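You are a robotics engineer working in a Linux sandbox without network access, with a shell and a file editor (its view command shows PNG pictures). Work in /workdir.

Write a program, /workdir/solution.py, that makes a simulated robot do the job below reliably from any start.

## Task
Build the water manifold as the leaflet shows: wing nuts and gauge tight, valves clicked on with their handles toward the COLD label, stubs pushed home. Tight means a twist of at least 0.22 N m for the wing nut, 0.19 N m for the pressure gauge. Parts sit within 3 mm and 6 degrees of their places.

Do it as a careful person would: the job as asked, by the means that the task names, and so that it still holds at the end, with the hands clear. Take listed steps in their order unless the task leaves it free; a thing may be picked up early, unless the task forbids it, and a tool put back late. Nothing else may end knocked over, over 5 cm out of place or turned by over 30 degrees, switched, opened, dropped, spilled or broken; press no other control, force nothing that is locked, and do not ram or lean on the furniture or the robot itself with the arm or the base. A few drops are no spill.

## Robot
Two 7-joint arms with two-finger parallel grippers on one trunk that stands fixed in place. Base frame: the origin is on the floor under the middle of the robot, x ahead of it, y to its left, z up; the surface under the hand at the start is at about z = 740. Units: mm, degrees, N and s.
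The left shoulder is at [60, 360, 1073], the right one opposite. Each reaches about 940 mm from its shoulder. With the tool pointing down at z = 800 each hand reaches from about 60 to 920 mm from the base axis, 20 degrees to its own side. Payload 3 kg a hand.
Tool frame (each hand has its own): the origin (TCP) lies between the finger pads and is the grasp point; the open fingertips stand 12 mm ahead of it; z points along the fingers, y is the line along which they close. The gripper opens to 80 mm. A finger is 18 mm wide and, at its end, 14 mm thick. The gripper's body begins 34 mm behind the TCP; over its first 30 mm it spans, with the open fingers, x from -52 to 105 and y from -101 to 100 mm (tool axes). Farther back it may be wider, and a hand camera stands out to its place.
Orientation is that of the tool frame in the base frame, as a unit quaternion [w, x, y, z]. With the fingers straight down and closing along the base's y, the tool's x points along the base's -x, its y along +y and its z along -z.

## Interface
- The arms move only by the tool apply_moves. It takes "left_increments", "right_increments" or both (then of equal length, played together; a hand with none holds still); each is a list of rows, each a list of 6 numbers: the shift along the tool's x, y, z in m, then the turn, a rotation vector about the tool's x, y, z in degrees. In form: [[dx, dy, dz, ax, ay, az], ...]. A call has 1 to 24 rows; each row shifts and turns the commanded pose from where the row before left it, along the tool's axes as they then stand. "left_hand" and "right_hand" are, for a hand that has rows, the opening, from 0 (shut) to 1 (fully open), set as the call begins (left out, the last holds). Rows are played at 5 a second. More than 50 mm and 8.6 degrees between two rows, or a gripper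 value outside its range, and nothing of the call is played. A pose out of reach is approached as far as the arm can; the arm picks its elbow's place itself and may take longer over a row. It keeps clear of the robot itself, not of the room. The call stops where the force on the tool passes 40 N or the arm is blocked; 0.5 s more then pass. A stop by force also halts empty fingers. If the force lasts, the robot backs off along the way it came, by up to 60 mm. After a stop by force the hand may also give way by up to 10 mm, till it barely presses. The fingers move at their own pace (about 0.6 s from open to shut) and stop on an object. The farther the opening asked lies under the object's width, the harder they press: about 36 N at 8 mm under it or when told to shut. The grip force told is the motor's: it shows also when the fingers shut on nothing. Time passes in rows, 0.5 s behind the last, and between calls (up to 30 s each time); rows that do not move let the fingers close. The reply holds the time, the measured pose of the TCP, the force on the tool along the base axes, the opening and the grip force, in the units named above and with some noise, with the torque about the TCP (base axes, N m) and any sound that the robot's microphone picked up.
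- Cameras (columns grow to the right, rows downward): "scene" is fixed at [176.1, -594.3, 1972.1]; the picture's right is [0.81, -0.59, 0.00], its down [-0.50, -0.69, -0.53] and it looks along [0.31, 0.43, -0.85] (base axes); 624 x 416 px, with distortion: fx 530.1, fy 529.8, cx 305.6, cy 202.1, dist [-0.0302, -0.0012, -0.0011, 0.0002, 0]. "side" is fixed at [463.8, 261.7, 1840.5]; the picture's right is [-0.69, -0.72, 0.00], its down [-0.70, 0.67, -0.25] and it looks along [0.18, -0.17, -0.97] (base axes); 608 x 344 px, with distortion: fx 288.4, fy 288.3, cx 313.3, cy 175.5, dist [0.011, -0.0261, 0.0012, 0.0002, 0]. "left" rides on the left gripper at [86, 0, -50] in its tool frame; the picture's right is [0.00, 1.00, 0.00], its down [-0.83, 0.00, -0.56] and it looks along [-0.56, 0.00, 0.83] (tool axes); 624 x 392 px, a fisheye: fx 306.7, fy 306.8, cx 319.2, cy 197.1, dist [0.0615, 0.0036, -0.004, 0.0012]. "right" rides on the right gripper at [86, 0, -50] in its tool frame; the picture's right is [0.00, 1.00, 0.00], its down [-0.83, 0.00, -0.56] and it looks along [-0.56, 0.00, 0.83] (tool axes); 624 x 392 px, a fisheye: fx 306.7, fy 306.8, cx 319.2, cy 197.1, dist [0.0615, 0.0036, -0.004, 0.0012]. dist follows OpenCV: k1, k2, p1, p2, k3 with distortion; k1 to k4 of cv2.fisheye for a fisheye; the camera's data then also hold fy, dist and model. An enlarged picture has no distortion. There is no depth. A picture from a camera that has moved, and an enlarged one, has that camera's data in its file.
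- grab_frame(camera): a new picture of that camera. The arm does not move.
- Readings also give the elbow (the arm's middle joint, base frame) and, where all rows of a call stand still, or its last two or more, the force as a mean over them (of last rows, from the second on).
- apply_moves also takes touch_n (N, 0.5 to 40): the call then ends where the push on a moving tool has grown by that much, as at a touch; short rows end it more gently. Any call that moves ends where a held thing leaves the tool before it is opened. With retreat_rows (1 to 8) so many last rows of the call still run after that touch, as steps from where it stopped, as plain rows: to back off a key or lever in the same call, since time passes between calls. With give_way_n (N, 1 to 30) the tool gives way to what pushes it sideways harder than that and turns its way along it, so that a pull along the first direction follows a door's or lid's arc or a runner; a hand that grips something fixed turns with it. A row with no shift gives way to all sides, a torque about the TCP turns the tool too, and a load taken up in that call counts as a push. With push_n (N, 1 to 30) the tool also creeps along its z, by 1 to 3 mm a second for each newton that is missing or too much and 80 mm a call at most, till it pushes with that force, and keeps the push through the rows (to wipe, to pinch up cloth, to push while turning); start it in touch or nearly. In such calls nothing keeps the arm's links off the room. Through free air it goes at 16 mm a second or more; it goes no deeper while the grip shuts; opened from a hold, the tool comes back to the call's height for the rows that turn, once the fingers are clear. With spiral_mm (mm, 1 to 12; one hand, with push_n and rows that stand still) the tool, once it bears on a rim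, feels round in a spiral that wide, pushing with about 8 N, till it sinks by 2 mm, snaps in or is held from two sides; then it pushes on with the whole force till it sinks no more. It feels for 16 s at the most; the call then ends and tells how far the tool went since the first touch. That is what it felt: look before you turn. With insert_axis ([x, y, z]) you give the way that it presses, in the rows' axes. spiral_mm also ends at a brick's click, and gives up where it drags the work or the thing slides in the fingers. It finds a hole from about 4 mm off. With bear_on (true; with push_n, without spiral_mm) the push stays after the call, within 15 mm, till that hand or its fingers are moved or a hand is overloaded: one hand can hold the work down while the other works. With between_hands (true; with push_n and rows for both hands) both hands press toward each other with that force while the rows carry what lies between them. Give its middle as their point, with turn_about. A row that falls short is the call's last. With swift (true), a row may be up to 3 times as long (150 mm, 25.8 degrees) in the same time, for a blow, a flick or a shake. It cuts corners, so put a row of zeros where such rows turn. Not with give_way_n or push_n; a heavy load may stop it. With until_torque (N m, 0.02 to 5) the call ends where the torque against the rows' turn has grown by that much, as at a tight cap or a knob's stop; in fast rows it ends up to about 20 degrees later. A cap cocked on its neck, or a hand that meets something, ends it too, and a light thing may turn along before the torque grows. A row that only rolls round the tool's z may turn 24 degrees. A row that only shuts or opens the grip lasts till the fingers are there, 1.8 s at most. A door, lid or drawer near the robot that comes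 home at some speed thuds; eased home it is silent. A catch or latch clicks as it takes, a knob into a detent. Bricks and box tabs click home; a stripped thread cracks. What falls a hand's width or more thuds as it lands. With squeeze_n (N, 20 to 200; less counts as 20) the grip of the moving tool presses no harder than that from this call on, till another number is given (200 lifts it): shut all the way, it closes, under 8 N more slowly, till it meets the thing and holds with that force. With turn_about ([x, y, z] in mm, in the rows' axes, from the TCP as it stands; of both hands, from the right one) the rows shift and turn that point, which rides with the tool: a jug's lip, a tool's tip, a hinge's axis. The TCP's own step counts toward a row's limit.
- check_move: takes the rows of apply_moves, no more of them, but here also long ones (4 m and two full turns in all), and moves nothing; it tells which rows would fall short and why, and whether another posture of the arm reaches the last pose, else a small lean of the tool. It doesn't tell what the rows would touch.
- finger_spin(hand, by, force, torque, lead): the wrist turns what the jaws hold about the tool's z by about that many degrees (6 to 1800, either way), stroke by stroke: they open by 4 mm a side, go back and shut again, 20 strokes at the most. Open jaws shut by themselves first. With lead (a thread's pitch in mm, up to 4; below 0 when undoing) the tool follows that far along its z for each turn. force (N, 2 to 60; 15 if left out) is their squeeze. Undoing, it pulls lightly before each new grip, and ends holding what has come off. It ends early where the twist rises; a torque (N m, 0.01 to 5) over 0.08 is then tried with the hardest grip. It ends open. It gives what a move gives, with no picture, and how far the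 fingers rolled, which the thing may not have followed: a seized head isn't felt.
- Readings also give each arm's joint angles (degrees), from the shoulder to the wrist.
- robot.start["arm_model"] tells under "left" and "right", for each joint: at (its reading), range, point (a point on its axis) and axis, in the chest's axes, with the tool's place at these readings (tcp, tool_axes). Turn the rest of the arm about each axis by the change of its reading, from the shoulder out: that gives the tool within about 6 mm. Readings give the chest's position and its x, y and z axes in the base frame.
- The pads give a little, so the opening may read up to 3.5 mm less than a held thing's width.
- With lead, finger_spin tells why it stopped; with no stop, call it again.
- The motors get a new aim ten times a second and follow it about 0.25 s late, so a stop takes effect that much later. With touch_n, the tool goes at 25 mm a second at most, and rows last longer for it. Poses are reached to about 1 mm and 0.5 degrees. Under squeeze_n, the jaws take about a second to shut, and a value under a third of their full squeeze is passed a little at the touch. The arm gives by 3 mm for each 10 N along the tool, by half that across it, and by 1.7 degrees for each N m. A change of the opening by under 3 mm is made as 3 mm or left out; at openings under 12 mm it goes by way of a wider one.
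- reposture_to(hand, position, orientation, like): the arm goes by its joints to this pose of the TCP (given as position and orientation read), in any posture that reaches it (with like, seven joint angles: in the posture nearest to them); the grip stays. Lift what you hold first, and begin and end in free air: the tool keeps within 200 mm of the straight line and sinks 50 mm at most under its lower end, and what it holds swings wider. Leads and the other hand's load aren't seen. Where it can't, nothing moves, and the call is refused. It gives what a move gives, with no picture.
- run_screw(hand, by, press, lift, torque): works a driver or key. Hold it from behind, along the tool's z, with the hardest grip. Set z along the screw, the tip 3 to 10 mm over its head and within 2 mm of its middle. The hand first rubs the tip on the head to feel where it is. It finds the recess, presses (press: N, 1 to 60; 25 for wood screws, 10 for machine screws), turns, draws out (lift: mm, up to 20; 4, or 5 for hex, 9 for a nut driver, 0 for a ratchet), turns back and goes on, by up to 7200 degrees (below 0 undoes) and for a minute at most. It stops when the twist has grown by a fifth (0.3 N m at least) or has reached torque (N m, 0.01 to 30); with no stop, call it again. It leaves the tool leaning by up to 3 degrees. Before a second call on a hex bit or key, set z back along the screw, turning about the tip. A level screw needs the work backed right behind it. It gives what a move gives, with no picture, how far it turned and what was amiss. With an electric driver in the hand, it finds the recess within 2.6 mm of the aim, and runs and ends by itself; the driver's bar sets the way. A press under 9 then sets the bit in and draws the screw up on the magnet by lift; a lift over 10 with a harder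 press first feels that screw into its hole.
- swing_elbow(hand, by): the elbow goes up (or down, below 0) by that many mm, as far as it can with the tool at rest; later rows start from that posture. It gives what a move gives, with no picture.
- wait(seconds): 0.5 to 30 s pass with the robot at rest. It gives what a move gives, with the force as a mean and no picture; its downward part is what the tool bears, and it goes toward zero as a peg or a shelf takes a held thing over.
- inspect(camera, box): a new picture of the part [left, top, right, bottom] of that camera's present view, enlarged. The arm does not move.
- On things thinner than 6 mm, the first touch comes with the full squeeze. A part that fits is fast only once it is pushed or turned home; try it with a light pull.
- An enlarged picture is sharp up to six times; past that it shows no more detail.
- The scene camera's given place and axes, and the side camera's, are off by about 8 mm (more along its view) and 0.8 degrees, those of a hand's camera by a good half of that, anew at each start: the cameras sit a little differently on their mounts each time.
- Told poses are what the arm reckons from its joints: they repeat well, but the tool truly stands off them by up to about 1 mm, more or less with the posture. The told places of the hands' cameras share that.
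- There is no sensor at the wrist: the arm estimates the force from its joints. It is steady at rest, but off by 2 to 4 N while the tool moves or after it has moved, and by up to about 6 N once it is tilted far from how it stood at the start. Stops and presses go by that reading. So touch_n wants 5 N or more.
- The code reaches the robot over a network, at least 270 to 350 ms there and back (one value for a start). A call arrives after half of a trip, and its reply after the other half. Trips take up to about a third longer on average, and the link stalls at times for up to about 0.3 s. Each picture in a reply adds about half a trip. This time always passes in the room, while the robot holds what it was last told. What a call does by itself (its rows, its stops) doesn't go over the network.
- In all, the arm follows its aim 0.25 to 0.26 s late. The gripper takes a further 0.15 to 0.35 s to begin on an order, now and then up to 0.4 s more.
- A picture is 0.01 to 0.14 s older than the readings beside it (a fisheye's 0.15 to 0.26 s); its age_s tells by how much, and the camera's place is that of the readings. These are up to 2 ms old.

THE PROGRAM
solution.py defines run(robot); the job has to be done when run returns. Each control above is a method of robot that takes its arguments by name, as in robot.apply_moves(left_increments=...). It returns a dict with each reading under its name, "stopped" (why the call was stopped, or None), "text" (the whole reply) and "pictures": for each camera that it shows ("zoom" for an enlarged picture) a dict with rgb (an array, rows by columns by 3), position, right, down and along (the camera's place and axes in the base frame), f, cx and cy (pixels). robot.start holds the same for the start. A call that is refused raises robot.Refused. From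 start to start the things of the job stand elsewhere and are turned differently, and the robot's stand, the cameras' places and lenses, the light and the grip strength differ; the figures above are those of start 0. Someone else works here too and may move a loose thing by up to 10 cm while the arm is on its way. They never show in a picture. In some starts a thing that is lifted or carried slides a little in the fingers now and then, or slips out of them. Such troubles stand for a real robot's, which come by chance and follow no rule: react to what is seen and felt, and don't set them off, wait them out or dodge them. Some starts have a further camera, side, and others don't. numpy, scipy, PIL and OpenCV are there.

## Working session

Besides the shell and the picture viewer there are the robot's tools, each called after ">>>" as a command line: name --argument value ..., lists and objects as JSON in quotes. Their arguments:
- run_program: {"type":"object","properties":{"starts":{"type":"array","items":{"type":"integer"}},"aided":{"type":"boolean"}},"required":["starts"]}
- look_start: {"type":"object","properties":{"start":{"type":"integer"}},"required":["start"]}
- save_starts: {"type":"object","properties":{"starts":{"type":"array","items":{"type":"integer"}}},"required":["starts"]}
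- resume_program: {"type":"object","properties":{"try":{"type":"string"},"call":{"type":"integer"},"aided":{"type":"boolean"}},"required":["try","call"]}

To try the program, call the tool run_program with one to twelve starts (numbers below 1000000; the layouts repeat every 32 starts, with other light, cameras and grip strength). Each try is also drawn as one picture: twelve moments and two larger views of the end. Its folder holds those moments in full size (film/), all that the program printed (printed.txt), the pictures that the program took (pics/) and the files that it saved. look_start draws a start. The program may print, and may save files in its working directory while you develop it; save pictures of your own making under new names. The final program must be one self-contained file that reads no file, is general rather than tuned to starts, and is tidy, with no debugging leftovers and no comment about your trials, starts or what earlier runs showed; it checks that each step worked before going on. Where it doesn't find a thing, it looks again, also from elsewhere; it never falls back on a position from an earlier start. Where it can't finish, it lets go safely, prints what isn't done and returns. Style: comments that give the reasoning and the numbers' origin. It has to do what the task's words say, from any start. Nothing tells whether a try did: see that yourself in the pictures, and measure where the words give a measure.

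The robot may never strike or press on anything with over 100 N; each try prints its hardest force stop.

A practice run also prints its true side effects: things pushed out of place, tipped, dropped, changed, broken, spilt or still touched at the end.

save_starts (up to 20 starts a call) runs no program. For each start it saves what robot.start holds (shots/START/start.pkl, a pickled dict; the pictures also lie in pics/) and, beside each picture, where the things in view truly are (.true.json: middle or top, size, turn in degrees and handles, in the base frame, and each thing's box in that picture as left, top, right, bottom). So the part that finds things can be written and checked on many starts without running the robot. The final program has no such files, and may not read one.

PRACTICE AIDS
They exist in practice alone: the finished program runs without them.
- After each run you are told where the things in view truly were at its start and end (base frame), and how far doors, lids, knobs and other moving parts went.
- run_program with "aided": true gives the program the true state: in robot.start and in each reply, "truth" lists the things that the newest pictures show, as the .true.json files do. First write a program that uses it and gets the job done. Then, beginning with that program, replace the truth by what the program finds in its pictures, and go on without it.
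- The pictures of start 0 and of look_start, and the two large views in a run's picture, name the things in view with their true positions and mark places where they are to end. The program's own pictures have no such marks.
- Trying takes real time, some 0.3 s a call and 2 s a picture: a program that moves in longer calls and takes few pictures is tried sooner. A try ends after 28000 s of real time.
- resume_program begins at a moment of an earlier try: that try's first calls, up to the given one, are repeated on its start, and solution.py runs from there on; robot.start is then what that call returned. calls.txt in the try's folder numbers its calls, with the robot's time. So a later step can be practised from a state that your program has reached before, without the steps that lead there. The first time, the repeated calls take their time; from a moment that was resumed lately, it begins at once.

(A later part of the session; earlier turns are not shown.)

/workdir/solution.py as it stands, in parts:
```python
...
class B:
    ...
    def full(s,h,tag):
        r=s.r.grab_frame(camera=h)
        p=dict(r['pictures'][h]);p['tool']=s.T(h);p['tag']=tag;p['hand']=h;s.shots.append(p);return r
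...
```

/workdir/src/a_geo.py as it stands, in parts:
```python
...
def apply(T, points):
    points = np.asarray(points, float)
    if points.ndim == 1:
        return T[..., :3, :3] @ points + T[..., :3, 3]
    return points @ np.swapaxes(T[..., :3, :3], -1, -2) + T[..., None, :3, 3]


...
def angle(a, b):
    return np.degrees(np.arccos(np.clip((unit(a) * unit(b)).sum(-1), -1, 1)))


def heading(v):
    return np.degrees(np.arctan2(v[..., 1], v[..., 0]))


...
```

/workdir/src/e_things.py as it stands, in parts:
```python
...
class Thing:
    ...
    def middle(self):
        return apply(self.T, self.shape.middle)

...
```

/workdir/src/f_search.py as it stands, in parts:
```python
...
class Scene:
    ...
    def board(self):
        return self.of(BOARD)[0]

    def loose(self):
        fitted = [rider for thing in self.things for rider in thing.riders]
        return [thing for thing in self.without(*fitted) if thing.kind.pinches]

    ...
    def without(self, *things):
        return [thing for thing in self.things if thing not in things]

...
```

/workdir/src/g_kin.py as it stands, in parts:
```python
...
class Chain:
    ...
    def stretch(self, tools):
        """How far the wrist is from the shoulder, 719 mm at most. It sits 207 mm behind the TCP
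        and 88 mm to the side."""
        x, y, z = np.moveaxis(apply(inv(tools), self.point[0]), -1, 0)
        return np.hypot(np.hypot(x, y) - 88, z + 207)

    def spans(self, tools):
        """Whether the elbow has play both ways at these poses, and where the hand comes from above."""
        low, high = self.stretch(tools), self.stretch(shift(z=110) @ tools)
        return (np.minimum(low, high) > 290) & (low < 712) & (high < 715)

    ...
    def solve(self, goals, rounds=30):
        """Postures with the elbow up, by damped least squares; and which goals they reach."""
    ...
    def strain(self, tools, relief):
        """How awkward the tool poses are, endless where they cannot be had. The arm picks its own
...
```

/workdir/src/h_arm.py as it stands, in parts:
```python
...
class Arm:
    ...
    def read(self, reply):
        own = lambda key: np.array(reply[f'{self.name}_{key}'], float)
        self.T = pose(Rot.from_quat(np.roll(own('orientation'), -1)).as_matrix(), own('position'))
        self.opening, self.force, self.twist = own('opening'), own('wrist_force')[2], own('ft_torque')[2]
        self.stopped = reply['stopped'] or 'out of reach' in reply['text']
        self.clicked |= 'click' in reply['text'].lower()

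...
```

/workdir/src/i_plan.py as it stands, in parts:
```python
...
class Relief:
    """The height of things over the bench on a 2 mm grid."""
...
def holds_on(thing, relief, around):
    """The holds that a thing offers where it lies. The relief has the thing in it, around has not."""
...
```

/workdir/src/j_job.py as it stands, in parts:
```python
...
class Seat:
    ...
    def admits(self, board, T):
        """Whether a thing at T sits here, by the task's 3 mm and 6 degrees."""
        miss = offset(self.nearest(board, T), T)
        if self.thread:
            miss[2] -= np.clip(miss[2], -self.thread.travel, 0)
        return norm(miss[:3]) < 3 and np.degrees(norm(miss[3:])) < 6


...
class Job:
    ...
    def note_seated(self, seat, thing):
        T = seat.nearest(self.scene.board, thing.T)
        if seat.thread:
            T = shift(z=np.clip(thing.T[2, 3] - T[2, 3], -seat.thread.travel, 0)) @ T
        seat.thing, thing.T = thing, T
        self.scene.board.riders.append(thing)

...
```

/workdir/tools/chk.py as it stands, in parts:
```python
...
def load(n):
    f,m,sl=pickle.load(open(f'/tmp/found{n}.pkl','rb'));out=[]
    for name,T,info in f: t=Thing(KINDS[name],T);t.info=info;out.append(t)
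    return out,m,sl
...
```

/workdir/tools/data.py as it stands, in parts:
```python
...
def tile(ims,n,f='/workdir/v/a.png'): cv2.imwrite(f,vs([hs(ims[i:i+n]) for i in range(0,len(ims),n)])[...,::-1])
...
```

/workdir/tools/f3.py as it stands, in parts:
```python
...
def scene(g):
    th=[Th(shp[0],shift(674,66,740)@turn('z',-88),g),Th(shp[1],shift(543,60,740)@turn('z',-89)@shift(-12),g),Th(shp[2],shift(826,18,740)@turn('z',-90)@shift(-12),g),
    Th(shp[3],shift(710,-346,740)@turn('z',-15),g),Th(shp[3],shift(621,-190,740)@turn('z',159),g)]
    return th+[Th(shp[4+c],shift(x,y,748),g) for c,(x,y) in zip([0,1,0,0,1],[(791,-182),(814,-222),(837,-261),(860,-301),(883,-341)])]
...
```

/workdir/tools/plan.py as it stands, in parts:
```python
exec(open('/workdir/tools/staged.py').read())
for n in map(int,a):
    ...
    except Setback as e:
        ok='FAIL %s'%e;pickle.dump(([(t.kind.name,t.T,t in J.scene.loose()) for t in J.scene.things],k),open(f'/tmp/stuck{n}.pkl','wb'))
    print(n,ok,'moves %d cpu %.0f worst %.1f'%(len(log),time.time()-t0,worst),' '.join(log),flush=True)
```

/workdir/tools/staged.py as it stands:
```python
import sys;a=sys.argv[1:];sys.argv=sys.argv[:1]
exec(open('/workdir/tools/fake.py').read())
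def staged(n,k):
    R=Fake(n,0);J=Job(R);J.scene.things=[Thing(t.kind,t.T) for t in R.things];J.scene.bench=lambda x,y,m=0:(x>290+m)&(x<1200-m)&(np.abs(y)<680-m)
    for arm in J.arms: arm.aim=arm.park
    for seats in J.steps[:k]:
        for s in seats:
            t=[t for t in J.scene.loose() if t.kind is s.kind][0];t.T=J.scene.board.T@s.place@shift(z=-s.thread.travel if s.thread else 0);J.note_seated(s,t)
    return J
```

```bash
cd /workdir; cat tools/fake.py; cat src/d_vision.py; ls /tmp/stuck* /tmp/found* | head -70 | tr '\n' ' '
```

```text
# offline fake robot: kinematic, crude contact, ray-cast pictures.  env: TROUBLE=seed, SURVEY=1, VERB=1, STEPS=a:b
__name__='x';exec(open('/workdir/tools/chk.py').read())
import traceback
RGB=np.array([[205,178,138],[175,135,35],[195,42,40],[36,80,172],[30,30,32],[142,141,138],[0,0,0],[105,100,92]],np.float32)
LIGHT=unit(np.array([.3,.2,1.]))
_pl={}
def planes_of(h):
    if id(h) not in _pl: _pl[id(h)]=(h,np.unique(h.equations.round(5),axis=0))
    return _pl[id(h)][1]
FH={}
def render(cam,f,cen,things,tool,opening,rng):
    N=624;u=(np.arange(N)[:,None]-cen)/f;D=(np.stack(np.broadcast_arrays(u[None,:,0],u[:,1:],1.),-1)@cam[:3,:3].T).astype(np.float32);o=cam[:3,3]
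    Z=np.where(D[...,2]<0,(TABLE-o[2])/np.minimum(D[...,2],-1e-6),1e6).astype(np.float32);P=o+D*Z[...,None]
    on=(P[...,0]>290)&(P[...,0]<1200)&(np.abs(P[...,1])<680)
    im=np.where(on[...,None],RGB[0]*(1+.02*np.sin(P[...,1:2]/3+np.sin(P[...,:1]/40))),np.float32([150,148,145])).astype(np.float32)
    items=[(t.T,h,c) for t in things for h,(_,c) in zip(t.shape.hulls,t.shape.pieces)]
    k=round(float(opening),1)
    if k not in FH: FH[k]=[ConvexHull(c) for c in finger_corners(k)]
    items+=[(tool,h,BLACK if i%2==0 else GREY) for i,h in enumerate(FH[k])]
    ci=inv(cam)
    for T,h,c in items:
        L=apply(ci@T,h.points)
        if L[:,2].max()<5: continue
        if L[:,2].min()<5: a,b=np.zeros(2,int),np.full(2,N)
        else:
            uv=f*L[:,:2]/L[:,2:]+cen;a=np.clip(uv.min(0),0,N).astype(int);b=np.clip(uv.max(0)+2,0,N).astype(int)
        if (b<=a).any(): continue
        pl=(planes_of(h)@inv(T));s=(slice(a[1],b[1]),slice(a[0],b[0]));d=D[s].reshape(-1,3)
        r=d@pl[:,:3].T.astype(np.float32);h0=(pl[:,:3]@o+pl[:,3]).astype(np.float32);r[np.abs(r)<1e-7]=1e-7;t=-h0/r
        en=np.where(r<0,t,-1);i=en.argmax(1);en=en[np.arange(len(i)),i];lv=np.where(r>0,t,1e7).min(1)
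        hit=((en<lv)&(en>5)&(en<Z[s].ravel())).reshape(Z[s].shape)
        n=pl[i,:3].reshape(hit.shape+(3,))[hit];Z[s][hit]=en.reshape(hit.shape)[hit]
        im[s][hit]=RGB[c]*(.62+.38*np.maximum(n@LIGHT,-.3))[:,None]
    im=cv2.GaussianBlur(im,(0,0),.9)+rng.normal(0,1.5,im.shape)
    return np.clip(im,0,255).astype(np.uint8)
class Fake:
    class Refused(Exception): pass
    def __init__(s,n,trouble):
        s.start=pickle.load(open(f'/workdir/shots/{n}/start.pkl','rb'));s.things=load(n)[0];s.rng=np.random.default_rng(n+100*trouble);s.trouble=trouble
        for t in s.things:
            if t.kind.pinches and t.info[0] is False and levelled(t) is not None and abs(levelled(t)[2,3]-t.T[2,3])<1.5 and norm(offset(levelled(t),t.T)[3:])<.1: t.T=levelled(t)
        s.board=[t for t in s.things if t.kind is BOARD][0];s.seats=[x for st in leaflet() for x in st];s.t=0;s.calls=0;s.pics=0;s.events=[];s.order=[]
        s.h={}
        for h in('left','right'):
            a=types.SimpleNamespace(chain=Chain(s.start,h),T=pose(Rot.from_quat(np.roll(s.start[h+'_orientation'],-1)).as_matrix(),s.start[h+'_position']),open=80.,ask=80.,load=None,G=None,twist=0.,fixed=None)
            a.C=a.T.copy();s.h[h]=a
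        s.moved=0;s.drops=0;s.cpu=time.process_time()
    def ev(s,m):
        s.events.append(m)
        if VERB: print('   ! %.0f'%s.t,m)
    def reply(s,stopped=None,text=''):
        r={'stopped':stopped,'text':text,'t':s.t}
        for h,a in s.h.items():
            T=nudge(a.T,np.r_[s.rng.normal(0,.2,3),s.rng.normal(0,.002,3)])
            r.update({h+'_position':T[:3,3],h+'_orientation':np.roll(Rot.from_matrix(T[:3,:3]).as_quat(),1),h+'_opening':a.open,h+'_wrist_force':np.zeros(3),h+'_ft_torque':np.r_[0,0,a.twist+s.rng.normal(0,.02)],h+'_joint angles':np.zeros(7)})
        s.cpu=time.process_time();return r
    def tick(s): s.t+=time.process_time()-s.cpu+.35;s.calls+=1
    def seat_of(s,t): return next((x for x in s.seats if x.thing is t),None)
    def aligned(s,t,T):
        for x in s.seats:
            if x.kind is t.kind and x.thing is None and (x.on is None or x.on.thing):
                G=x.nearest(s.board,T);m=offset(G,T)
                if norm(m[:2])<1.2 and np.degrees(norm(m[3:5]))<4 and abs(np.degrees(m[5]))<8 and m[2]<x.depth+6: return x,G,m[2]
    def contact(s,a,T):
        H=apply(T,np.vstack([BODY,finger_points(a.open)]))
        if H[:,2].min()<TABLE-.3: return 'hand-table'
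        L=None
        if a.load:
            LT=T@a.G;al=s.aligned(a.load,LT)
            if al:
                if al[2]<0: return 'seat'
            else:
                L=apply(LT,np.vstack([a.load.shape.skin[:500],a.load.shape.corners[::3]]))
                if L[:,2].min()<min(TABLE,a.low)-.2: return 'load-table'
        for t in s.things:
            if t is a.load or t is a.fixed: continue
            for P,w in((H,'hand'),(L,'load')):
                if P is None or (w=='load' and t in a.touching): continue
                P=P[norm(P-t.middle)<t.shape.radius]
                if len(P) and t.shape.distance(apply(inv(t.T),P)).min()<-.4: return w+'-'+t.kind.name
    def release(s,a,dropped=False):
        t=a.load;a.load=None;al=None if dropped else s.aligned(t,t.T)
        if al and al[2]<al[0].depth-1:
            x=al[0];t.T=al[1];x.thing=t;s.board.riders.append(t);s.order.append(x.name);x.fast=x.fast or getattr(t,'clicked',False);x.angle=0
            if not x.thread: s.ev('seated '+x.name) if VERB else None
            return
        low=apply(t.T,t.shape.corners)[:,2].min()-TABLE;T=Thing(t.kind,t.kind.grounded(t.T,TABLE));T=levelled(T)
        if low>4 or T is None or dropped:
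            if not dropped: s.ev('FELL %s %.0f'%(t.kind.name,low))
            rest=t.kind.rests[s.rng.integers(len(t.kind.rests))];s.scatter(t,shift(*t.middle[:2],TABLE)@turn('z',s.rng.uniform(0,360))@rest,0)
        else:
            if np.degrees(norm(offset(T,t.T)[3:]))>6: s.ev('TIPPED %s %.0f'%(t.kind.name,np.degrees(norm(offset(T,t.T)[3:]))))
            t.T=T
    def scatter(s,t,T,lo):
        R=Relief([x for x in s.things if x is not t and x not in t.riders])
        for k in range(300):
            d=s.rng.uniform(lo,100 if lo else 30+k);b=s.rng.uniform(0,7);U=shift(d*np.cos(b),d*np.sin(b))@T;P=apply(U,t.shape.skin[:300])
            if R.height(P,10).max()<=TABLE and P[:,0].min()>320 and P[:,0].max()<900 and np.abs(P[:,1]).max()<620: t.put(U);return True
    def grip(s,a,ask):
        if ask>a.open+.5:
            if a.load: s.release(a)
            a.fixed=None;a.twist=0;a.open=ask
            c=s.contact(a,a.T)
            if c: s.ev('OPEN INTO '+c)
            return
        if a.load or a.fixed: return
        for t in sorted(s.things,key=lambda t:norm(t.middle-a.T[:3,3])):
            if norm(t.middle-a.T[:3,3])>t.shape.radius+15 or not t.kind.pinches: continue
            P=apply(inv(a.T)@t.T,np.vstack([t.shape.skin,t.shape.edge]));P=P[(np.abs(P[:,0])<9)&(P[:,2]>-10)&(P[:,2]<12)&(np.abs(P[:,1])<a.open/2+1)]
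            if len(P) and np.ptp(P[:,1])>ask:
                a.open=np.ptp(P[:,1])-1.2;x=s.seat_of(t)
                if x and (x.thread and x.angle>0 or x.thread and abs(a.T[2,2])>.999 or x.push and x.fast): a.fixed=t;return
                if x: s.board.riders.remove(t);x.thing=None;s.ev('UNSEATED '+x.name)
                t.T=a.T@shift(y=-(P[:,1].max()+P[:,1].min())/2)@inv(a.T)@t.T;a.load=t;a.G=inv(a.T)@t.T;t.clicked=False
                P=apply(t.T,np.vstack([t.shape.skin[:500],t.shape.corners[::3]]));a.low=P[:,2].min();a.lifted=0
                a.touching=[o for o in s.things if o is not t and o.shape.distance(apply(inv(o.T),P[::2])).min()<0 ];a.z0=a.T[2,3];return
        a.open=ask
    def apply_moves(s,left_increments=None,right_increments=None,left_hand=None,right_hand=None,touch_n=None,until_torque=None,push_n=None,spiral_mm=None,insert_axis=None):
        s.tick();h='left' if left_increments is not None else 'right';a=s.h[h];rows=np.array(left_increments if h=='left' else right_increments,float);ask=left_hand if h=='left' else right_hand
        assert 1<=len(rows)<=24 and np.isfinite(rows).all()
        for r in rows: assert norm(r[:3])<=.05 and (norm(r[3:])<=8.6 or(norm(r[3:5])==0 and abs(r[5])<=24)),r
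        if ask is not None:
            if abs(ask*80-a.ask)>1 and not rows[0].any(): s.t+=.7
            a.ask=ask*80;s.grip(a,ask*80)
        s.t+=.5;text=''
        if spiral_mm:
            s.ev('spiral');s.t+=5
            for x in s.seats:
                if x.kind is a.load.kind and not x.thing:
                    m=offset(x.nearest(s.board,a.load.T),a.load.T)
                    if norm(m[:2])<4 and m[2]<x.depth+2: a.T=a.C=shift(*-m[:3])@a.T;a.load.T=a.T@a.G
            return s.reply()
        Cs=[a.C]
        for r in rows: Cs.append(Cs[-1]@nudge(np.eye(4),np.r_[1000*r[:3],np.radians(r[3:])]))
        if rows.any():
            q,ok=a.chain.solve(np.array(Cs));res=np.degrees(np.minimum(q-a.chain.lo,a.chain.hi-q))
            if not ok.all() or np.abs(np.diff(q[:,6])).max()>1:
                i=np.argmin(ok);s.ev('REACH %s %s stretch %.0f q %s'%(h,Cs[i][:3,3].round(),a.chain.stretch(Cs[i]),np.degrees(q[i]).round()));return s.reply(text='out of reach')
            s.minres=min(getattr(s,'minres',99),res.min())
            if res.min()<8: i=res.min(1).argmin();s.ev('LIMIT %s %s q %s'%(h,Cs[i][:3,3].round(),np.degrees(q[i]).round()))
        if s.trouble and not a.load and not touch_n and norm(rows[:,:3].sum(0))>.15 and s.pics>10 and s.moved<2 and s.rng.random()<.12:
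            t=min((t for t in s.things if (t.kind.pinches or t is s.board) and not s.seat_of(t) and t.kind not in STUB.values()),key=lambda t:norm(t.middle-Cs[-1][:3,3]))
            if s.rng.random()<.25: t=s.board
            T=shift(*t.middle)@turn('z',s.rng.uniform(-20,20))@shift(*-t.middle)@t.T
            if levelled(t) is not None and t.info and abs(t.kind.grounded(t.T,TABLE)[2,3]-t.T[2,3])<3 and s.scatter(t,T,30): s.moved+=1;s.ev('(moved %s)'%t.kind.name)
        for i,(A,B) in enumerate(zip(Cs,Cs[1:])):
            st=offset(A,B);d=norm(st[:3]);s.t+=max(.2,d/25) if touch_n else .2
            if not st.any(): continue
            n=int(np.ceil(max(d/(.7 if touch_n and d<3 else 3 if touch_n else 20),1)))
            if a.fixed and abs(rows[i,5])>0:
                x=s.seat_of(a.fixed);full=x.thread.travel/x.thread.pitch*360;go=min(rows[i,5],full+30-x.angle);x.angle+=go
                a.fixed.T=shift(z=-(min(x.angle,full)-min(x.angle-go,full))/360*x.thread.pitch)@a.fixed.T@turn('z',-go)
                a.twist=a.twist+.06*rows[i,5] if x.angle>full else 0;x.fast=x.fast or a.twist>.25;a.C=a.T=B
                if until_torque and a.twist>until_torque: a.twist=.1;return s.reply('torque')
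                continue
            for k in range(1,n+1):
                T=nudge(A,st*k/n);c=s.contact(a,T)
                if c:
                    a.C=a.T
                    if not touch_n: s.ev('COLLISION %s %s'%(c,T[:3,3].round()))
                    elif c not in('seat','load-table') and touch_n<10: s.ev('touch '+c)
                    if c=='seat' and touch_n and touch_n>15 and not a.load.clicked: a.load.clicked=True;text='sound: a click'
                    if c.startswith('hand') and touch_n and touch_n>15:
                        for x in s.seats:
                            if x.thing and norm((x.thing.T-T)[:2,3])<5: x.fast=True
                    return s.reply('force',text)
                a.C=a.T=T
                if a.load:
                    a.load.T=T@a.G
                    if T[2,3]>a.z0+40: a.touching=[];a.low=TABLE
            if a.load and s.trouble and not touch_n and d>25 and apply(a.load.T,a.load.shape.corners)[:,2].min()>TABLE+60:
                u=s.rng.random()
                if u<.02:
                    a.G=shift(*a.T[2,:3]*-s.rng.uniform(1,4))@turn('y',s.rng.uniform(-8,8))@a.G;a.load.T=a.T@a.G;s.ev('(slid %s)'%a.load.kind.name)
                elif u<.027 and s.drops<2:
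                    s.drops+=1;s.ev('(dropped %s)'%a.load.kind.name);s.release(a,True);a.open=a.ask;return s.reply('thing left')
        return s.reply(None,text)
    def inspect(s,camera,box):
        s.tick();s.t+=.15;s.pics+=1;a=s.h[camera];L=s.start['pictures'][camera];b=np.array(box,float);assert b[0]>=0 and b[1]>=0 and b[2]<=624 and b[3]<=392,box
        m=np.tan((b.reshape(2,2)-[L['cx'],L['cy']])/L['f']);cam=a.T@CAMERA;f=624/(m[1]-m[0]).max();cen=311.5-f*m.mean(0)
        rgb=render(cam,f,cen,s.things,a.T,a.open,s.rng)
        if VERB: cv2.imwrite('/tmp/fp/%03d.png'%s.pics,rgb[...,::-1])
        s.cpu=time.process_time()
        return {'pictures':{'zoom':dict(rgb=rgb,position=cam[:3,3],right=cam[:3,0],down=cam[:3,1],along=cam[:3,2],f=f,cx=cen[0],cy=cen[1])}}
VERB=int(os.environ.get('VERB',0));os.makedirs('/tmp/fp',exist_ok=True)
def go(n):
    t0=time.time();R=Fake(n,int(os.environ.get('TROUBLE',0)));J=Job(R);log=[]
    if not os.environ.get('SURVEY'):
        J.scene.things=[Thing(t.kind,nudge(t.T,np.r_[R.rng.normal(0,.7,2),0,0,0,R.rng.normal(0,.01)])) for t in R.things];J.surveys=1;R.pics=10
        J.scene.bench=lambda x,y,m=0:(x>290+m)&(x<1200-m)&(np.abs(y)<680-m)
        for a in J.arms:
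            a.wood=np.log(213/186),np.log(186/146);J.travel(a,a.park)
    pick=J.pick
    def logged(pl,m):
        m=pick(pl,m);w='%s%s:%d/%d%s'%(m.arm.name[0],m.thing.kind.name.split()[-1][:3],lean_of(m.thing.T@m.hold),lean_of(m.end@m.hold),'' if m.seat else '*');log.append(w)
        if VERB: print('%.0f'%R.t,w,'cost %.1f'%m.cost,'real %.0f'%(time.time()-t0))
        return m
    J.pick=logged
    try: J.run()
    except Exception: traceback.print_exc(file=sys.stdout)
    print(n,'OK' if all(x.done for x in R.seats) else 'FAIL','t %.0f calls %d pics %d real %.0f minres %.0f'%(R.t,R.calls,R.pics,time.time()-t0,R.minres),' '.join(log),[e for e in R.events if not e.startswith('seated')],flush=True)
for n in map(int,sys.argv[1:]): go(n)
# ---------------------------------------------------------------------------------------------
# Seeing: a coarse search by colour, then a fit of the shape's edges to the pictures
# ---------------------------------------------------------------------------------------------

# The hand camera's nominal place in the tool frame.
CAMERA = pose(np.transpose([[0, 1, 0], [-0.827, 0, -0.5622], [-0.5622, 0, 0.827]]), [86.3, 0, -51])


def tints(rgb):
    """Red over green, green over blue and brightness, as logarithms: light only adds to them."""
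    logs = np.log(cv2.GaussianBlur(rgb.astype(np.float32), (0, 0), 0.8) + 8)
    return logs[..., 0] - logs[..., 1], logs[..., 1] - logs[..., 2], logs.mean(2)


def sample(image, uv):
    uv = uv.astype(np.float32)
    return cv2.remap(image, uv[..., 0], uv[..., 1], cv2.INTER_LINEAR)


class View:
    """One enlarged picture of a hand camera; these have no distortion."""

    def __init__(self, picture, arm):
        self.arm = arm
        self.told = pose(np.transpose([picture['right'], picture['down'], picture['along']]),
                         picture['position'])
        self.f, self.centre = picture['f'], np.array([picture['cx'], picture['cy']])
        self.slack = np.zeros(3)        # how far the arm truly stood off its told pose
        self.rgb = picture['rgb']
        smooth = cv2.GaussianBlur(self.rgb.astype(np.float32), (0, 0), 0.9)
        self.slopes = [cv2.Sobel(smooth, -1, *d) / 8 for d in ((1, 0), (0, 1))]
        self.opening = arm.opening
        self.cover_fingers()
        self.maps = self._classify()

    def cover_fingers(self):
        self.free = np.zeros(self.rgb.shape[:2], np.float32)
        self.free[3:-3, 3:-3] = 1
        for corners in finger_corners(self.opening):
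            self.paint(self.free, apply(self.tool, corners), 0, int(1.5 + self.f / 60))

    @property
    def camera(self):
        return shift(*self.slack) @ self.told @ self.arm.mount

    @property
    def tool(self):
        return shift(*self.slack) @ self.told @ inv(CAMERA)

    def _classify(self):
        """How much each pixel looks like each colour. The bench's wood is the reference, which
        takes out the camera's cast and exposure; the ramps lie midway between the colours."""
        red, yellow, light = tints(self.rgb)
        if self.arm.wood is None:
            self.arm.wood = np.median(red[self.free > 0]), np.median(yellow[self.free > 0])
        red, yellow = red - self.arm.wood[0], yellow - self.arm.wood[1]
        woody = (np.abs(red) < 0.07) & (np.abs(yellow) < 0.12) & (light > 4.2)
        light = light - (np.median(light[woody]) if woody.sum() > 2000 else 5.05)
        maps = np.zeros((8,) + light.shape, np.float32)
        maps[RED] = ramp(red, 0.3, 0.55)
        maps[BLUE] = ramp(-yellow, 0.33, 0.5) * ramp(-red, 0.1, 0.25)
        maps[BRASS] = ramp(yellow + 0.55 * np.maximum(light, -1.1), 0.15, 0.4) * (1 - maps[RED])
        plain = 1 - maps[[RED, BLUE, BRASS]].max(0)
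        maps[BLACK] = ramp(-light - 0.7 * np.maximum(yellow, -0.2), 0.55, 0.85) * plain
        maps[BLACK] *= 1 - ramp(yellow + 0.5 * light, -0.35, -0.15)
        # Wood grows more colourful in the shade, so there a smaller lack of colour means grey.
        maps[GREY] = ramp(-red - yellow - 0.22 * np.clip(light, -0.8, 0), 0.1, 0.2) * plain * (1 - maps[BLACK])
        maps[WOOD] = plain * (1 - maps[BLACK]) * (1 - maps[GREY])
        # Wood on wood shows only by a seam of shadow.
        steep = np.hypot(*[np.abs(s).mean(2) for s in self.slopes])
        pure = cv2.erode(plain * (1 - maps[GREY]), np.ones((5, 5)))
        maps[SEAM] = cv2.GaussianBlur(cv2.dilate(ramp(steep, 3, 10) * pure, np.ones((3, 3))), (0, 0), 1)
        return maps

    def project(self, points):
        local = apply(inv(self.camera), points)
        depth = np.maximum(local[..., 2], 1)
        return self.f * local[..., :2] / depth[..., None] + self.centre, depth

    def paint(self, image, corners, value, grow=0):
        uv = np.clip(self.project(corners)[0], -9000, 9000).round().astype(np.int32)
        rim = cv2.convexHull(uv)
        cv2.fillConvexPoly(image, rim, value)
        if grow:
            cv2.polylines(image, [rim], True, value, 2 * grow + 1)

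    def shows(self, point, radius=0):
        uv, depth = self.project(point)
        margin = radius * self.f / depth
        return depth > 30 and (uv > -margin).all() and (uv < self.rgb.shape[1::-1] + margin).all()


def sight_fingers(views):
    """A first measure of where a camera sits, good to 1 mm: the two black patches that stay put
    in like views from several places are the open fingertips."""
    view = views[0]
    dark = np.uint8(np.median([v.maps[BLACK] for v in views], 0) > 0.5)
    dark = cv2.morphologyEx(dark, cv2.MORPH_OPEN, np.ones((9, 9)))
    _, _, sizes, middles = cv2.connectedComponentsWithStats(dark)
    middles = middles[1 + np.argsort(-sizes[1:, cv2.CC_STAT_AREA])[:2]]
    rays = np.c_[(middles[np.argsort(middles[:, 0])] - view.centre) / view.f, np.ones(len(middles))]
    tips = apply(inv(CAMERA), [[-1.6, -46, 2.3], [-1.6, 46, 2.3]])
    if len(rays) == 2:
        place = tips.mean(0) - rays.mean(0) * norm(tips[1] - tips[0]) / norm(rays[1] - rays[0])
        if norm(place) < 25:
            view.arm.mount = shift(*place)
    for view in views:
        view.cover_fingers()


def in_sight(points, thing, view, others):
    """Which points of a thing are in the picture, hidden by no finger, no other thing and not by itself."""
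    eye = view.camera[:3, 3]
    spread = lambda t: np.degrees(np.arcsin(min(1, t.shape.radius / norm(t.middle - eye))))
    seen = sample(view.free, view.project(points)[0][None])[0] > 0.99
    for other in dict.fromkeys([thing, *others]):
        if angle(other.middle - eye, thing.middle - eye) < spread(other) + spread(thing):
            into, swell = inv(other.T), -0.2 if other is thing else 0.3
            seen[seen] = ~other.shape.hides(apply(into, points[seen]), apply(into, eye), swell)
    return seen


class EdgeSearch:
    """The edges of the picture that lie across a thing's outline, within reach mm of it.
    J tells how the outline moves in the picture as the thing shifts, and turns about the pivot."""

    def __init__(self, thing, view, others, reach, pivot):
        shape, camera = thing.shape, view.camera
        seen, rim = shape.outline(apply(inv(thing.T), camera[:3, 3]))
        points = apply(thing.T, shape.edge[seen])
        uv, depth = view.project(points)
        keep = in_sight(points, thing, view, others) if len(seen) else np.zeros(0, bool)
        self.count = keep.sum()
        if not self.count:
            return
        seen, rim, points, uv, depth = seen[keep], rim[keep], points[keep], uv[keep], depth[keep]
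        R = thing.T[:3, :3]
        along = view.project(points + shape.tangent[seen] @ R.T)[0] - uv
        across = unit(along)[:, ::-1] * [1, -1]
        outward = view.project(points + (shape.side_a + shape.side_b)[seen] @ R.T)[0] - uv
        across *= np.where((outward * across).sum(1) < 0, -1, 1)[:, None]
        self.scale = view.f / np.median(depth)
        # Each sample counts by the length of edge that it stands for.
        self.weight = np.minimum(norm(along) * shape.length[seen] / 4, 1.5)
        self.points = points
        # The shift of an edge in the picture for a shift of its point in the room.
        self.rate = np.c_[across * view.f, -((uv - view.centre) * across).sum(1)] / depth[:, None]
        self.rate = self.rate @ camera[:3, :3].T

        self.span = int(max(reach * self.scale, 3)) + 2
        steps = np.arange(-self.span, self.span + 1)
        line = uv[:, None] + steps[:, None] * across[:, None]
        gx, gy = (sample(s, line) for s in view.slopes)
        nx, ny = across.T[:, :, None, None]
        steep = norm(gx * nx + gy * ny)
        left, mid, right = steep[:, :-2], steep[:, 1:-1], steep[:, 2:]
        strength = np.maximum(mid - norm(gx * ny - gy * nx)[:, 1:-1] - 1, 0)
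        strength *= (mid >= left) & (mid > right) & (sample(view.free, line)[:, 1:-1] > 0.99)
        where = steps[1:-1] + 0.5 * (left - right) / np.minimum(left - 2 * mid + right, -1e-6)
        merit = strength / (strength + 4)
        # On a rim the true edge has the piece's own colour inside and another outside.
        # A search that reaches far would meet too many other edges, so it takes only these.
        colours, doubt = shape.edge_colour[seen], 0.45 * (reach < 9)
        belief = np.full_like(merit, float(reach < 9))
        for colour in set(colours[rim]) - {WOOD, UNSURE}:
            rows = rim & (colours == colour)
            out = 2 * across[rows, None]
            inner, outer = (sample(view.maps[colour], line[rows, 1:-1] + s) for s in (-out, out))
            belief[rows] = doubt + (1 - doubt) * ramp(inner - outer, 0, 0.5)
        merit *= belief
        best = np.argsort(-merit, 1)[:, :5]
        self.where, self.merit, strength = (np.take_along_axis(a, best, 1) for a in (where, merit, strength))
        self.strong = strength / (strength + 1.5)
        self.J = np.c_[self.rate, np.cross(points - pivot, self.rate)]

    def match(self, moved, width):
        """For each sample, once moved by so many pixels: its edge, and how much to trust it."""
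        trust = self.merit / (1 + ((self.where - moved[..., None]) / width) ** 2) ** 2
        best = trust.argmax(-1)
        return self.where[np.arange(self.count), best], trust.max(-1) * self.weight

    def support(self):
        """How much of the outline lies on an edge, and how much outline there is."""
        near = np.exp(-(self.where / (0.9 + 0.25 * self.scale)) ** 2)
        return ((self.strong * near).max(1) * self.weight).sum(), self.weight.sum()


def searches_for(thing, views, others, reach):
    parts = [thing, *thing.riders]
    found = [(view, EdgeSearch(part, view, [*parts, *others], reach, thing.middle))
             for part in parts for view in views if view.shows(part.middle, part.shape.radius)]
    return [(view, s) for view, s in found if s.count]


def snap(thing, views, others, reach):
    """Moves the thing to the best of many short fits. One alone may catch on a parallel edge."""
    searches = [s for _, s in searches_for(thing, views, others, reach)]
    # The starts are spread so that the outline moves by about half the reach in each of them.
    motion = np.vstack([s.J / s.scale for s in searches] + [np.zeros((1, 6))])
    narrowness = np.diag(thing.give ** -2) + motion.T @ motion / len(motion) / (reach / 3) ** 2
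    steps = np.random.default_rng(0).normal(size=(40, 6)) @ np.linalg.inv(np.linalg.cholesky(narrowness))
    steps *= np.linspace(0, 1.2, 40)[:, None]
    for narrowing in (0.3, 0.3, 0.2, 0.2, 0.12, 0.12, 0.06):
        H, g = np.tile(np.diag(thing.give ** -2), (len(steps), 1, 1)), np.zeros_like(steps)
        score = -((steps / thing.give) ** 2).sum(1) / 2
        for s in searches:
            width = max(narrowing * reach * s.scale, 1.5)
            target, trust = s.match(steps @ s.J.T, width)
            weighted = s.J.T * trust[:, None] / max(1.5, width / 2) ** 2
            H += weighted @ s.J
            g += (weighted @ target[..., None])[..., 0]
            score += trust.sum(1)
        steps = np.linalg.solve(H, g[..., None])[..., 0]
    thing.budge(steps[score.argmax()])


def fit(things, views, others=(), reaches=(2, 1), slack=0.5, calibrate=False):
    """Moves the things till their outlines lie on the edges in all views (Gauss-Newton).

    A thing's give says how far it may leave its pose. Each view may be off by slack mm, the arm's
    own error; with calibrate, the cameras' mounts are found as well."""
    arms = list(dict.fromkeys(view.arm for view in views)) if calibrate else []
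    slacks, mounts = 6 * len(things), 6 * len(things) + 3 * len(views)
    prior = np.concatenate([thing.give for thing in things] + [np.full(3 * len(views), slack)]
                           + [[1, 1, 1, 0.01, 0.01, 0.01]] * len(arms)) ** -2.0
    drift = np.zeros(len(prior))
    drift[slacks:mounts] = np.ravel([view.slack for view in views])
    for reach in reaches:
        terms = []
        for i, thing in enumerate(things):
            for view, s in searches_for(thing, views, [*things, *others], reach):
                index = [6 * i + np.arange(6), slacks + 3 * views.index(view) + np.arange(3)]
                J = [s.J, -s.rate]
                if calibrate:
                    index.append(mounts + 6 * arms.index(view.arm) + np.arange(6))
                    lever = np.cross(s.points - view.camera[:3, 3], s.rate)
                    J += [-s.rate @ view.told[:3, :3], -lever @ view.told[:3, :3]]
                terms.append((s, np.concatenate(index), np.hstack(J)))
        step = np.zeros(len(prior))
        for narrowing in (0.6, 0.6, 0.45, 0.45, 0.3, 0.3):
            H, g = np.diag(prior), -prior * drift
            for s, index, J in terms:
                width = max(narrowing * reach * s.scale, 1.3)
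                target, trust = s.match(J @ step[index], width)
                # Neighbouring samples share their errors, so each counts as 1.5 px uncertain.
                weighted = J.T * trust / max(1.5, width / 2) ** 2
                H[np.ix_(index, index)] += weighted @ J
                g[index] += weighted @ target
            step = np.linalg.solve(H, g)
        drift += step
        for i, thing in enumerate(things):
            thing.budge(step[6 * i:6 * i + 6])
        for j, view in enumerate(views):
            view.slack = view.slack + step[slacks + 3 * j:slacks + 3 * j + 3]
        for k, arm in enumerate(arms):
            arm.mount = nudge(arm.mount, step[mounts + 6 * k:mounts + 6 * k + 6])


def edge_score(thing, views, others=()):
    """The share of the thing's visible outline that lies on edges in the pictures."""
    hit, length = sum((s.support() for _, s in searches_for(thing, views, others, 0.5)), np.array([0, 10]))
    return hit / length
/tmp/found0.pkl /tmp/found1.pkl /tmp/found10.pkl /tmp/found11.pkl /tmp/found12.pkl /tmp/found13.pkl /tmp/found14.pkl /tmp/found15.pkl /tmp/found16.pkl /tmp/found17.pkl /tmp/found18.pkl /tmp/found19.pkl /tmp/found2.pkl /tmp/found20.pkl /tmp/found21.pkl /tmp/found22.pkl /tmp/found23.pkl /tmp/found24.pkl /tmp/found25.pkl /tmp/found26.pkl /tmp/found27.pkl /tmp/found28.pkl /tmp/found29.pkl /tmp/found3.pkl /tmp/found30.pkl /tmp/found31.pkl /tmp/found4.pkl /tmp/found5.pkl /tmp/found6.pkl /tmp/found7.pkl /tmp/found8.pkl /tmp/found9.pkl /tmp/stuck1.pkl /tmp/stuck10.pkl /tmp/stuck11.pkl /tmp/stuck14.pkl /tmp/stuck17.pkl /tmp/stuck18.pkl /tmp/stuck2.pkl /tmp/stuck20.pkl /tmp/stuck21.pkl /tmp/stuck22.pkl /tmp/stuck23.pkl /tmp/stuck24.pkl /tmp/stuck25.pkl /tmp/stuck27.pkl /tmp/stuck28.pkl /tmp/stuck29.pkl /tmp/stuck3.pkl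 /tmp/stuck30.pkl /tmp/stuck31.pkl /tmp/stuck4.pkl /tmp/stuck6.pkl /tmp/stuck7.pkl /tmp/stuck8.pkl /tmp/stuck9.pkl 
```

```bash
cd /workdir; cat > tools/stuck.py <<'E'
exec(open('/workdir/tools/staged.py').read())
def stuck(n):
    th,k=pickle.load(open(f'/tmp/stuck{n}.pkl','rb'));J=staged(n,0)
    J.scene.things=[Thing(KINDS[a],T) for a,T,l in th]
    for t,(a,T,l) in zip(J.scene.things,th):
        if not l and t.kind.pinches:
            for s in sum(J.steps,[]):
                if s.kind is t.kind and not s.thing and s.admits(J.scene.board,t.T): J.note_seated(s,t);break
    return J,k
def why(J,k):
    seats=[s for s in J.steps[k] if not s.thing];print('  empty',[s.name for s in seats],'board',J.scene.board.T[:2,3].round(),round(heading(J.scene.board.T[:3,0])))
    for t in J.scene.loose():
        if t.kind not in [s.kind for s in seats]: continue
        around=Relief(J.scene.without(t));H=holds_on(t,Relief([t],around),around);H0=holds_on(t,Relief([t]),Relief([]))
        msg='  %s at %s tilt %.0f holds %d/%d'%(t.kind.name,t.middle.round(),angle(t.T[:3,2],UP),len(H),len(H0))
        for arm in J.arms:
            if not len(H): break
            T=t.T@H.tools;c=arm.chain;sp=c.spans(T)
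            if not sp.any(): msg+=' | %s nospan min %.0f'%(arm.name[0],c.stretch(T).min());continue
            T=T[sp][:600];q,r=c.solve(T);res=np.degrees(np.minimum(q-c.lo,c.hi-q)).min(1);ok=np.isfinite(c.strain(T,around))
            msg+=' | %s span %d reach %d res %d ok %d'%(arm.name[0],len(T),r.sum(),(r&(res>15)).sum(),ok.sum())
        print(msg)
if __name__=='x' and a:
  for n in map(int,a):
    print(n);why(*stuck(n))
E
python3 tools/stuck.py 1 2 3 4 6 7 8 9 10 11 14 17 18 20 21 22 23 24 25 27 28 29 30 31
```

```text
1
  empty ['hot valve 1', 'hot valve 2'] board [580. -61.] -92
  red valve at [593. 397. 756.] tilt 102 holds 60/128 | l span 60 reach 59 res 51 ok 49 | r nospan min 727
  red valve at [651. 385. 752.] tilt 92 holds 16/129 | l span 15 reach 15 res 15 ok 15 | r nospan min 835
2
  empty ['gauge'] board [592. 153.] -93
  gauge at [624. 343. 775.] tilt 146 holds 81/128 | l span 81 reach 81 res 78 ok 60 | r nospan min 780
3
  empty ['cold valve 3', 'hot valve 2'] board [476.  -0.] -178
  red valve at [586. 431. 761.] tilt 92 holds 103/133 | l span 103 reach 87 res 71 ok 71 | r nospan min 767
  blue valve at [462. 195. 751.] tilt 92 holds 91/120 | l span 81 reach 81 res 77 ok 69 | r span 84 reach 84 res 65 ok 62
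4
  empty ['hot valve 2'] board [602. 150.] -90
  red valve at [565. 602. 751.] tilt 91 holds 12/110 | l span 12 reach 12 res 10 ok 10 | r nospan min 948
6
  empty ['wing nut at the closed end', 'wing nut at the inlet end'] board [646. -16.] -95
  wing nut at [ 595. -238.  749.] tilt 90 holds 0/34
  wing nut at [ 835. -351.  749.] tilt 90 holds 8/34 | l nospan min 1057 | r nospan min 759
7
  empty ['cold valve 3', 'hot valve 2'] board [485.  91.] -169
  blue valve at [492. 518. 755.] tilt 90 holds 2/78 | l span 2 reach 2 res 2 ok 2 | r nospan min 852
  red valve at [483. 468. 752.] tilt 92 holds 2/115 | l span 2 reach 2 res 2 ok 2 | r nospan min 882
8
  empty ['wing nut at the inlet end'] board [409.  -1.] 90
  wing nut at [ 900. -119.  749.] tilt 90 holds 34/34 | l nospan min 877 | r span 2 reach 0 res 0 ok 0
9
  empty ['strap at the inlet end'] board [445.  70.] -144
  strap at [ 598. -237.  748.] tilt 0 holds 0/147
10
  empty ['strap at the inlet end'] board [599.  -1.] -90
  strap at [474. -47. 748.] tilt 0 holds 0/146
11
  empty ['cold valve 3', 'hot valve 2'] board [484. -96.] 154
  red valve at [626. 293. 752.] tilt 92 holds 83/120 | l span 83 reach 80 res 71 ok 69 | r span 1 reach 1 res 1 ok 1
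  blue valve at [445. 128. 752.] tilt 92 holds 69/132 | l span 61 reach 60 res 42 ok 35 | r span 69 reach 60 res 52 ok 45
14
  empty ['cold valve 3', 'hot valve 2'] board [511. -10.] 176
  blue valve at [623. 244. 752.] tilt 92 holds 33/133 | l span 33 reach 32 res 26 ok 23 | r nospan min 723
  red valve at [423. 171. 752.] tilt 90 holds 8/98 | l span 8 reach 8 res 8 ok 8 | r span 8 reach 8 res 6 ok 6
17
  empty ['wing nut at the inlet end'] board [536.   5.] 93
  wing nut at [ 784. -175.  749.] tilt 90 holds 1/34 | l nospan min 969 | r nospan min 724
18
  empty ['strap at the closed end', 'strap at the inlet end'] board [583. -63.] -98
  strap at [731. -47. 748.] tilt 0 holds 0/146
  strap at [ 896. -325.  748.] tilt 0 holds 80/147 | l nospan min 946 | r nospan min 753
20
  empty ['wing nut at the inlet end'] board [489. -23.] -33
  wing nut at [ 884. -448.  749.] tilt 90 holds 1/34 | l nospan min 1068 | r span 1 reach 0 res 0 ok 0
21
  empty ['hot manifold'] board [540. -72.] 4
  hot manifold at [889. -37. 762.] tilt 0 holds 64/64 | l nospan min 726 | r span 2 reach 2 res 2 ok 2
22
  empty ['cold valve 3'] board [600.  99.] -90
  blue valve at [549. 446. 761.] tilt 92 holds 39/130 | l span 39 reach 38 res 28 ok 27 | r nospan min 741
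23
  empty ['wing nut at the inlet end'] board [ 515. -123.] -152
  wing nut at [ 827. -418.  749.] tilt 90 holds 1/34 | l nospan min 1164 | r nospan min 786
24
  empty ['wing nut at the inlet end'] board [600.  50.] -90
  wing nut at [ 854. -191.  749.] tilt 90 holds 0/34
25
  empty ['strap at the inlet end'] board [660.  -2.] -88
  strap at [ 877. -208.  749.] tilt 0 holds 48/146 | l nospan min 911 | r nospan min 714
27
  empty ['strap at the inlet end'] board [ 533. -132.] -86
  strap at [ 561. -359.  749.] tilt 0 holds 0/146
28
  empty ['wing nut at the inlet end'] board [466. -25.] -26
  wing nut at [ 847. -225.  749.] tilt 90 holds 16/34 | l nospan min 909 | r nospan min 722
29
  empty ['wing nut at the inlet end'] board [650. -86.] -89
  wing nut at [ 918. -356.  749.] tilt 90 holds 34/34 | l nospan min 969 | r nospan min 779
30
  empty ['wing nut at the inlet end'] board [ 527. -128.] -1
  wing nut at [ 831. -439.  749.] tilt 90 holds 0/34
31
  empty ['cold valve 2', 'cold valve 3', 'hot valve 2'] board [507.  33.] 161
  red valve at [502. 399. 757.] tilt 102 holds 45/52 | l span 39 reach 39 res 35 ok 35 | r span 1 reach 1 res 1 ok 1
  blue valve at [463. 213. 751.] tilt 92 holds 26/118 | l span 22 reach 22 res 22 ok 15 | r span 19 reach 11 res 8 ok 8
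  blue valve at [565. 303. 761.] tilt 92 holds 81/140 | l span 81 reach 71 res 62 ok 58 | r span 19 reach 19 res 19 ok 14
```

```bash
cd /workdir; cat >> tools/stuck.py <<'E'
def topview(things,mark=(),tools=(),s=.42):
    im=np.full((int(850*s),int(1400*s),3),235,np.uint8);P=lambda p:np.int32(np.c_[700-p[:,1],1100-p[:,0]]*s*16)
    it=[(apply(t.T,c),col) for t in things for c,col in t.shape.pieces]
    for p,col in sorted(it,key=lambda x:x[0][:,2].max()): cv2.fillConvexPoly(im,cv2.convexHull(P(p)),tuple(map(int,RGB[col])),cv2.LINE_AA,4)
    for t in mark: cv2.circle(im,tuple(P(t.middle[None])[0]),int(16*s*(t.shape.radius+8)),(255,0,255),1,cv2.LINE_AA,4)
    for T in tools: cv2.polylines(im,[cv2.convexHull(P(apply(T,box(20,102,(-64,-34)))))],True,(0,150,0),1,cv2.LINE_AA,4)
    return im
E
cat > /tmp/t.py <<'E'
import sys;N=list(map(int,sys.argv[1:]));sys.argv=sys.argv[:1]
exec(open('/workdir/tools/stuck.py').read())
ims=[]
for n in N:
    J,k=stuck(n);ks=[s.kind for s in J.steps[k] if not s.thing];im=topview(J.scene.things,[t for t in J.scene.loose() if t.kind in ks]);cv2.putText(im,str(n),(5,25),0,.8,(0,0,0),2);ims.append(im)
tile(ims,3)
E
python3 /tmp/t.py 9 10 18 27 25 6 17 20 23 24 28 30
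```

```text
(no output)
```

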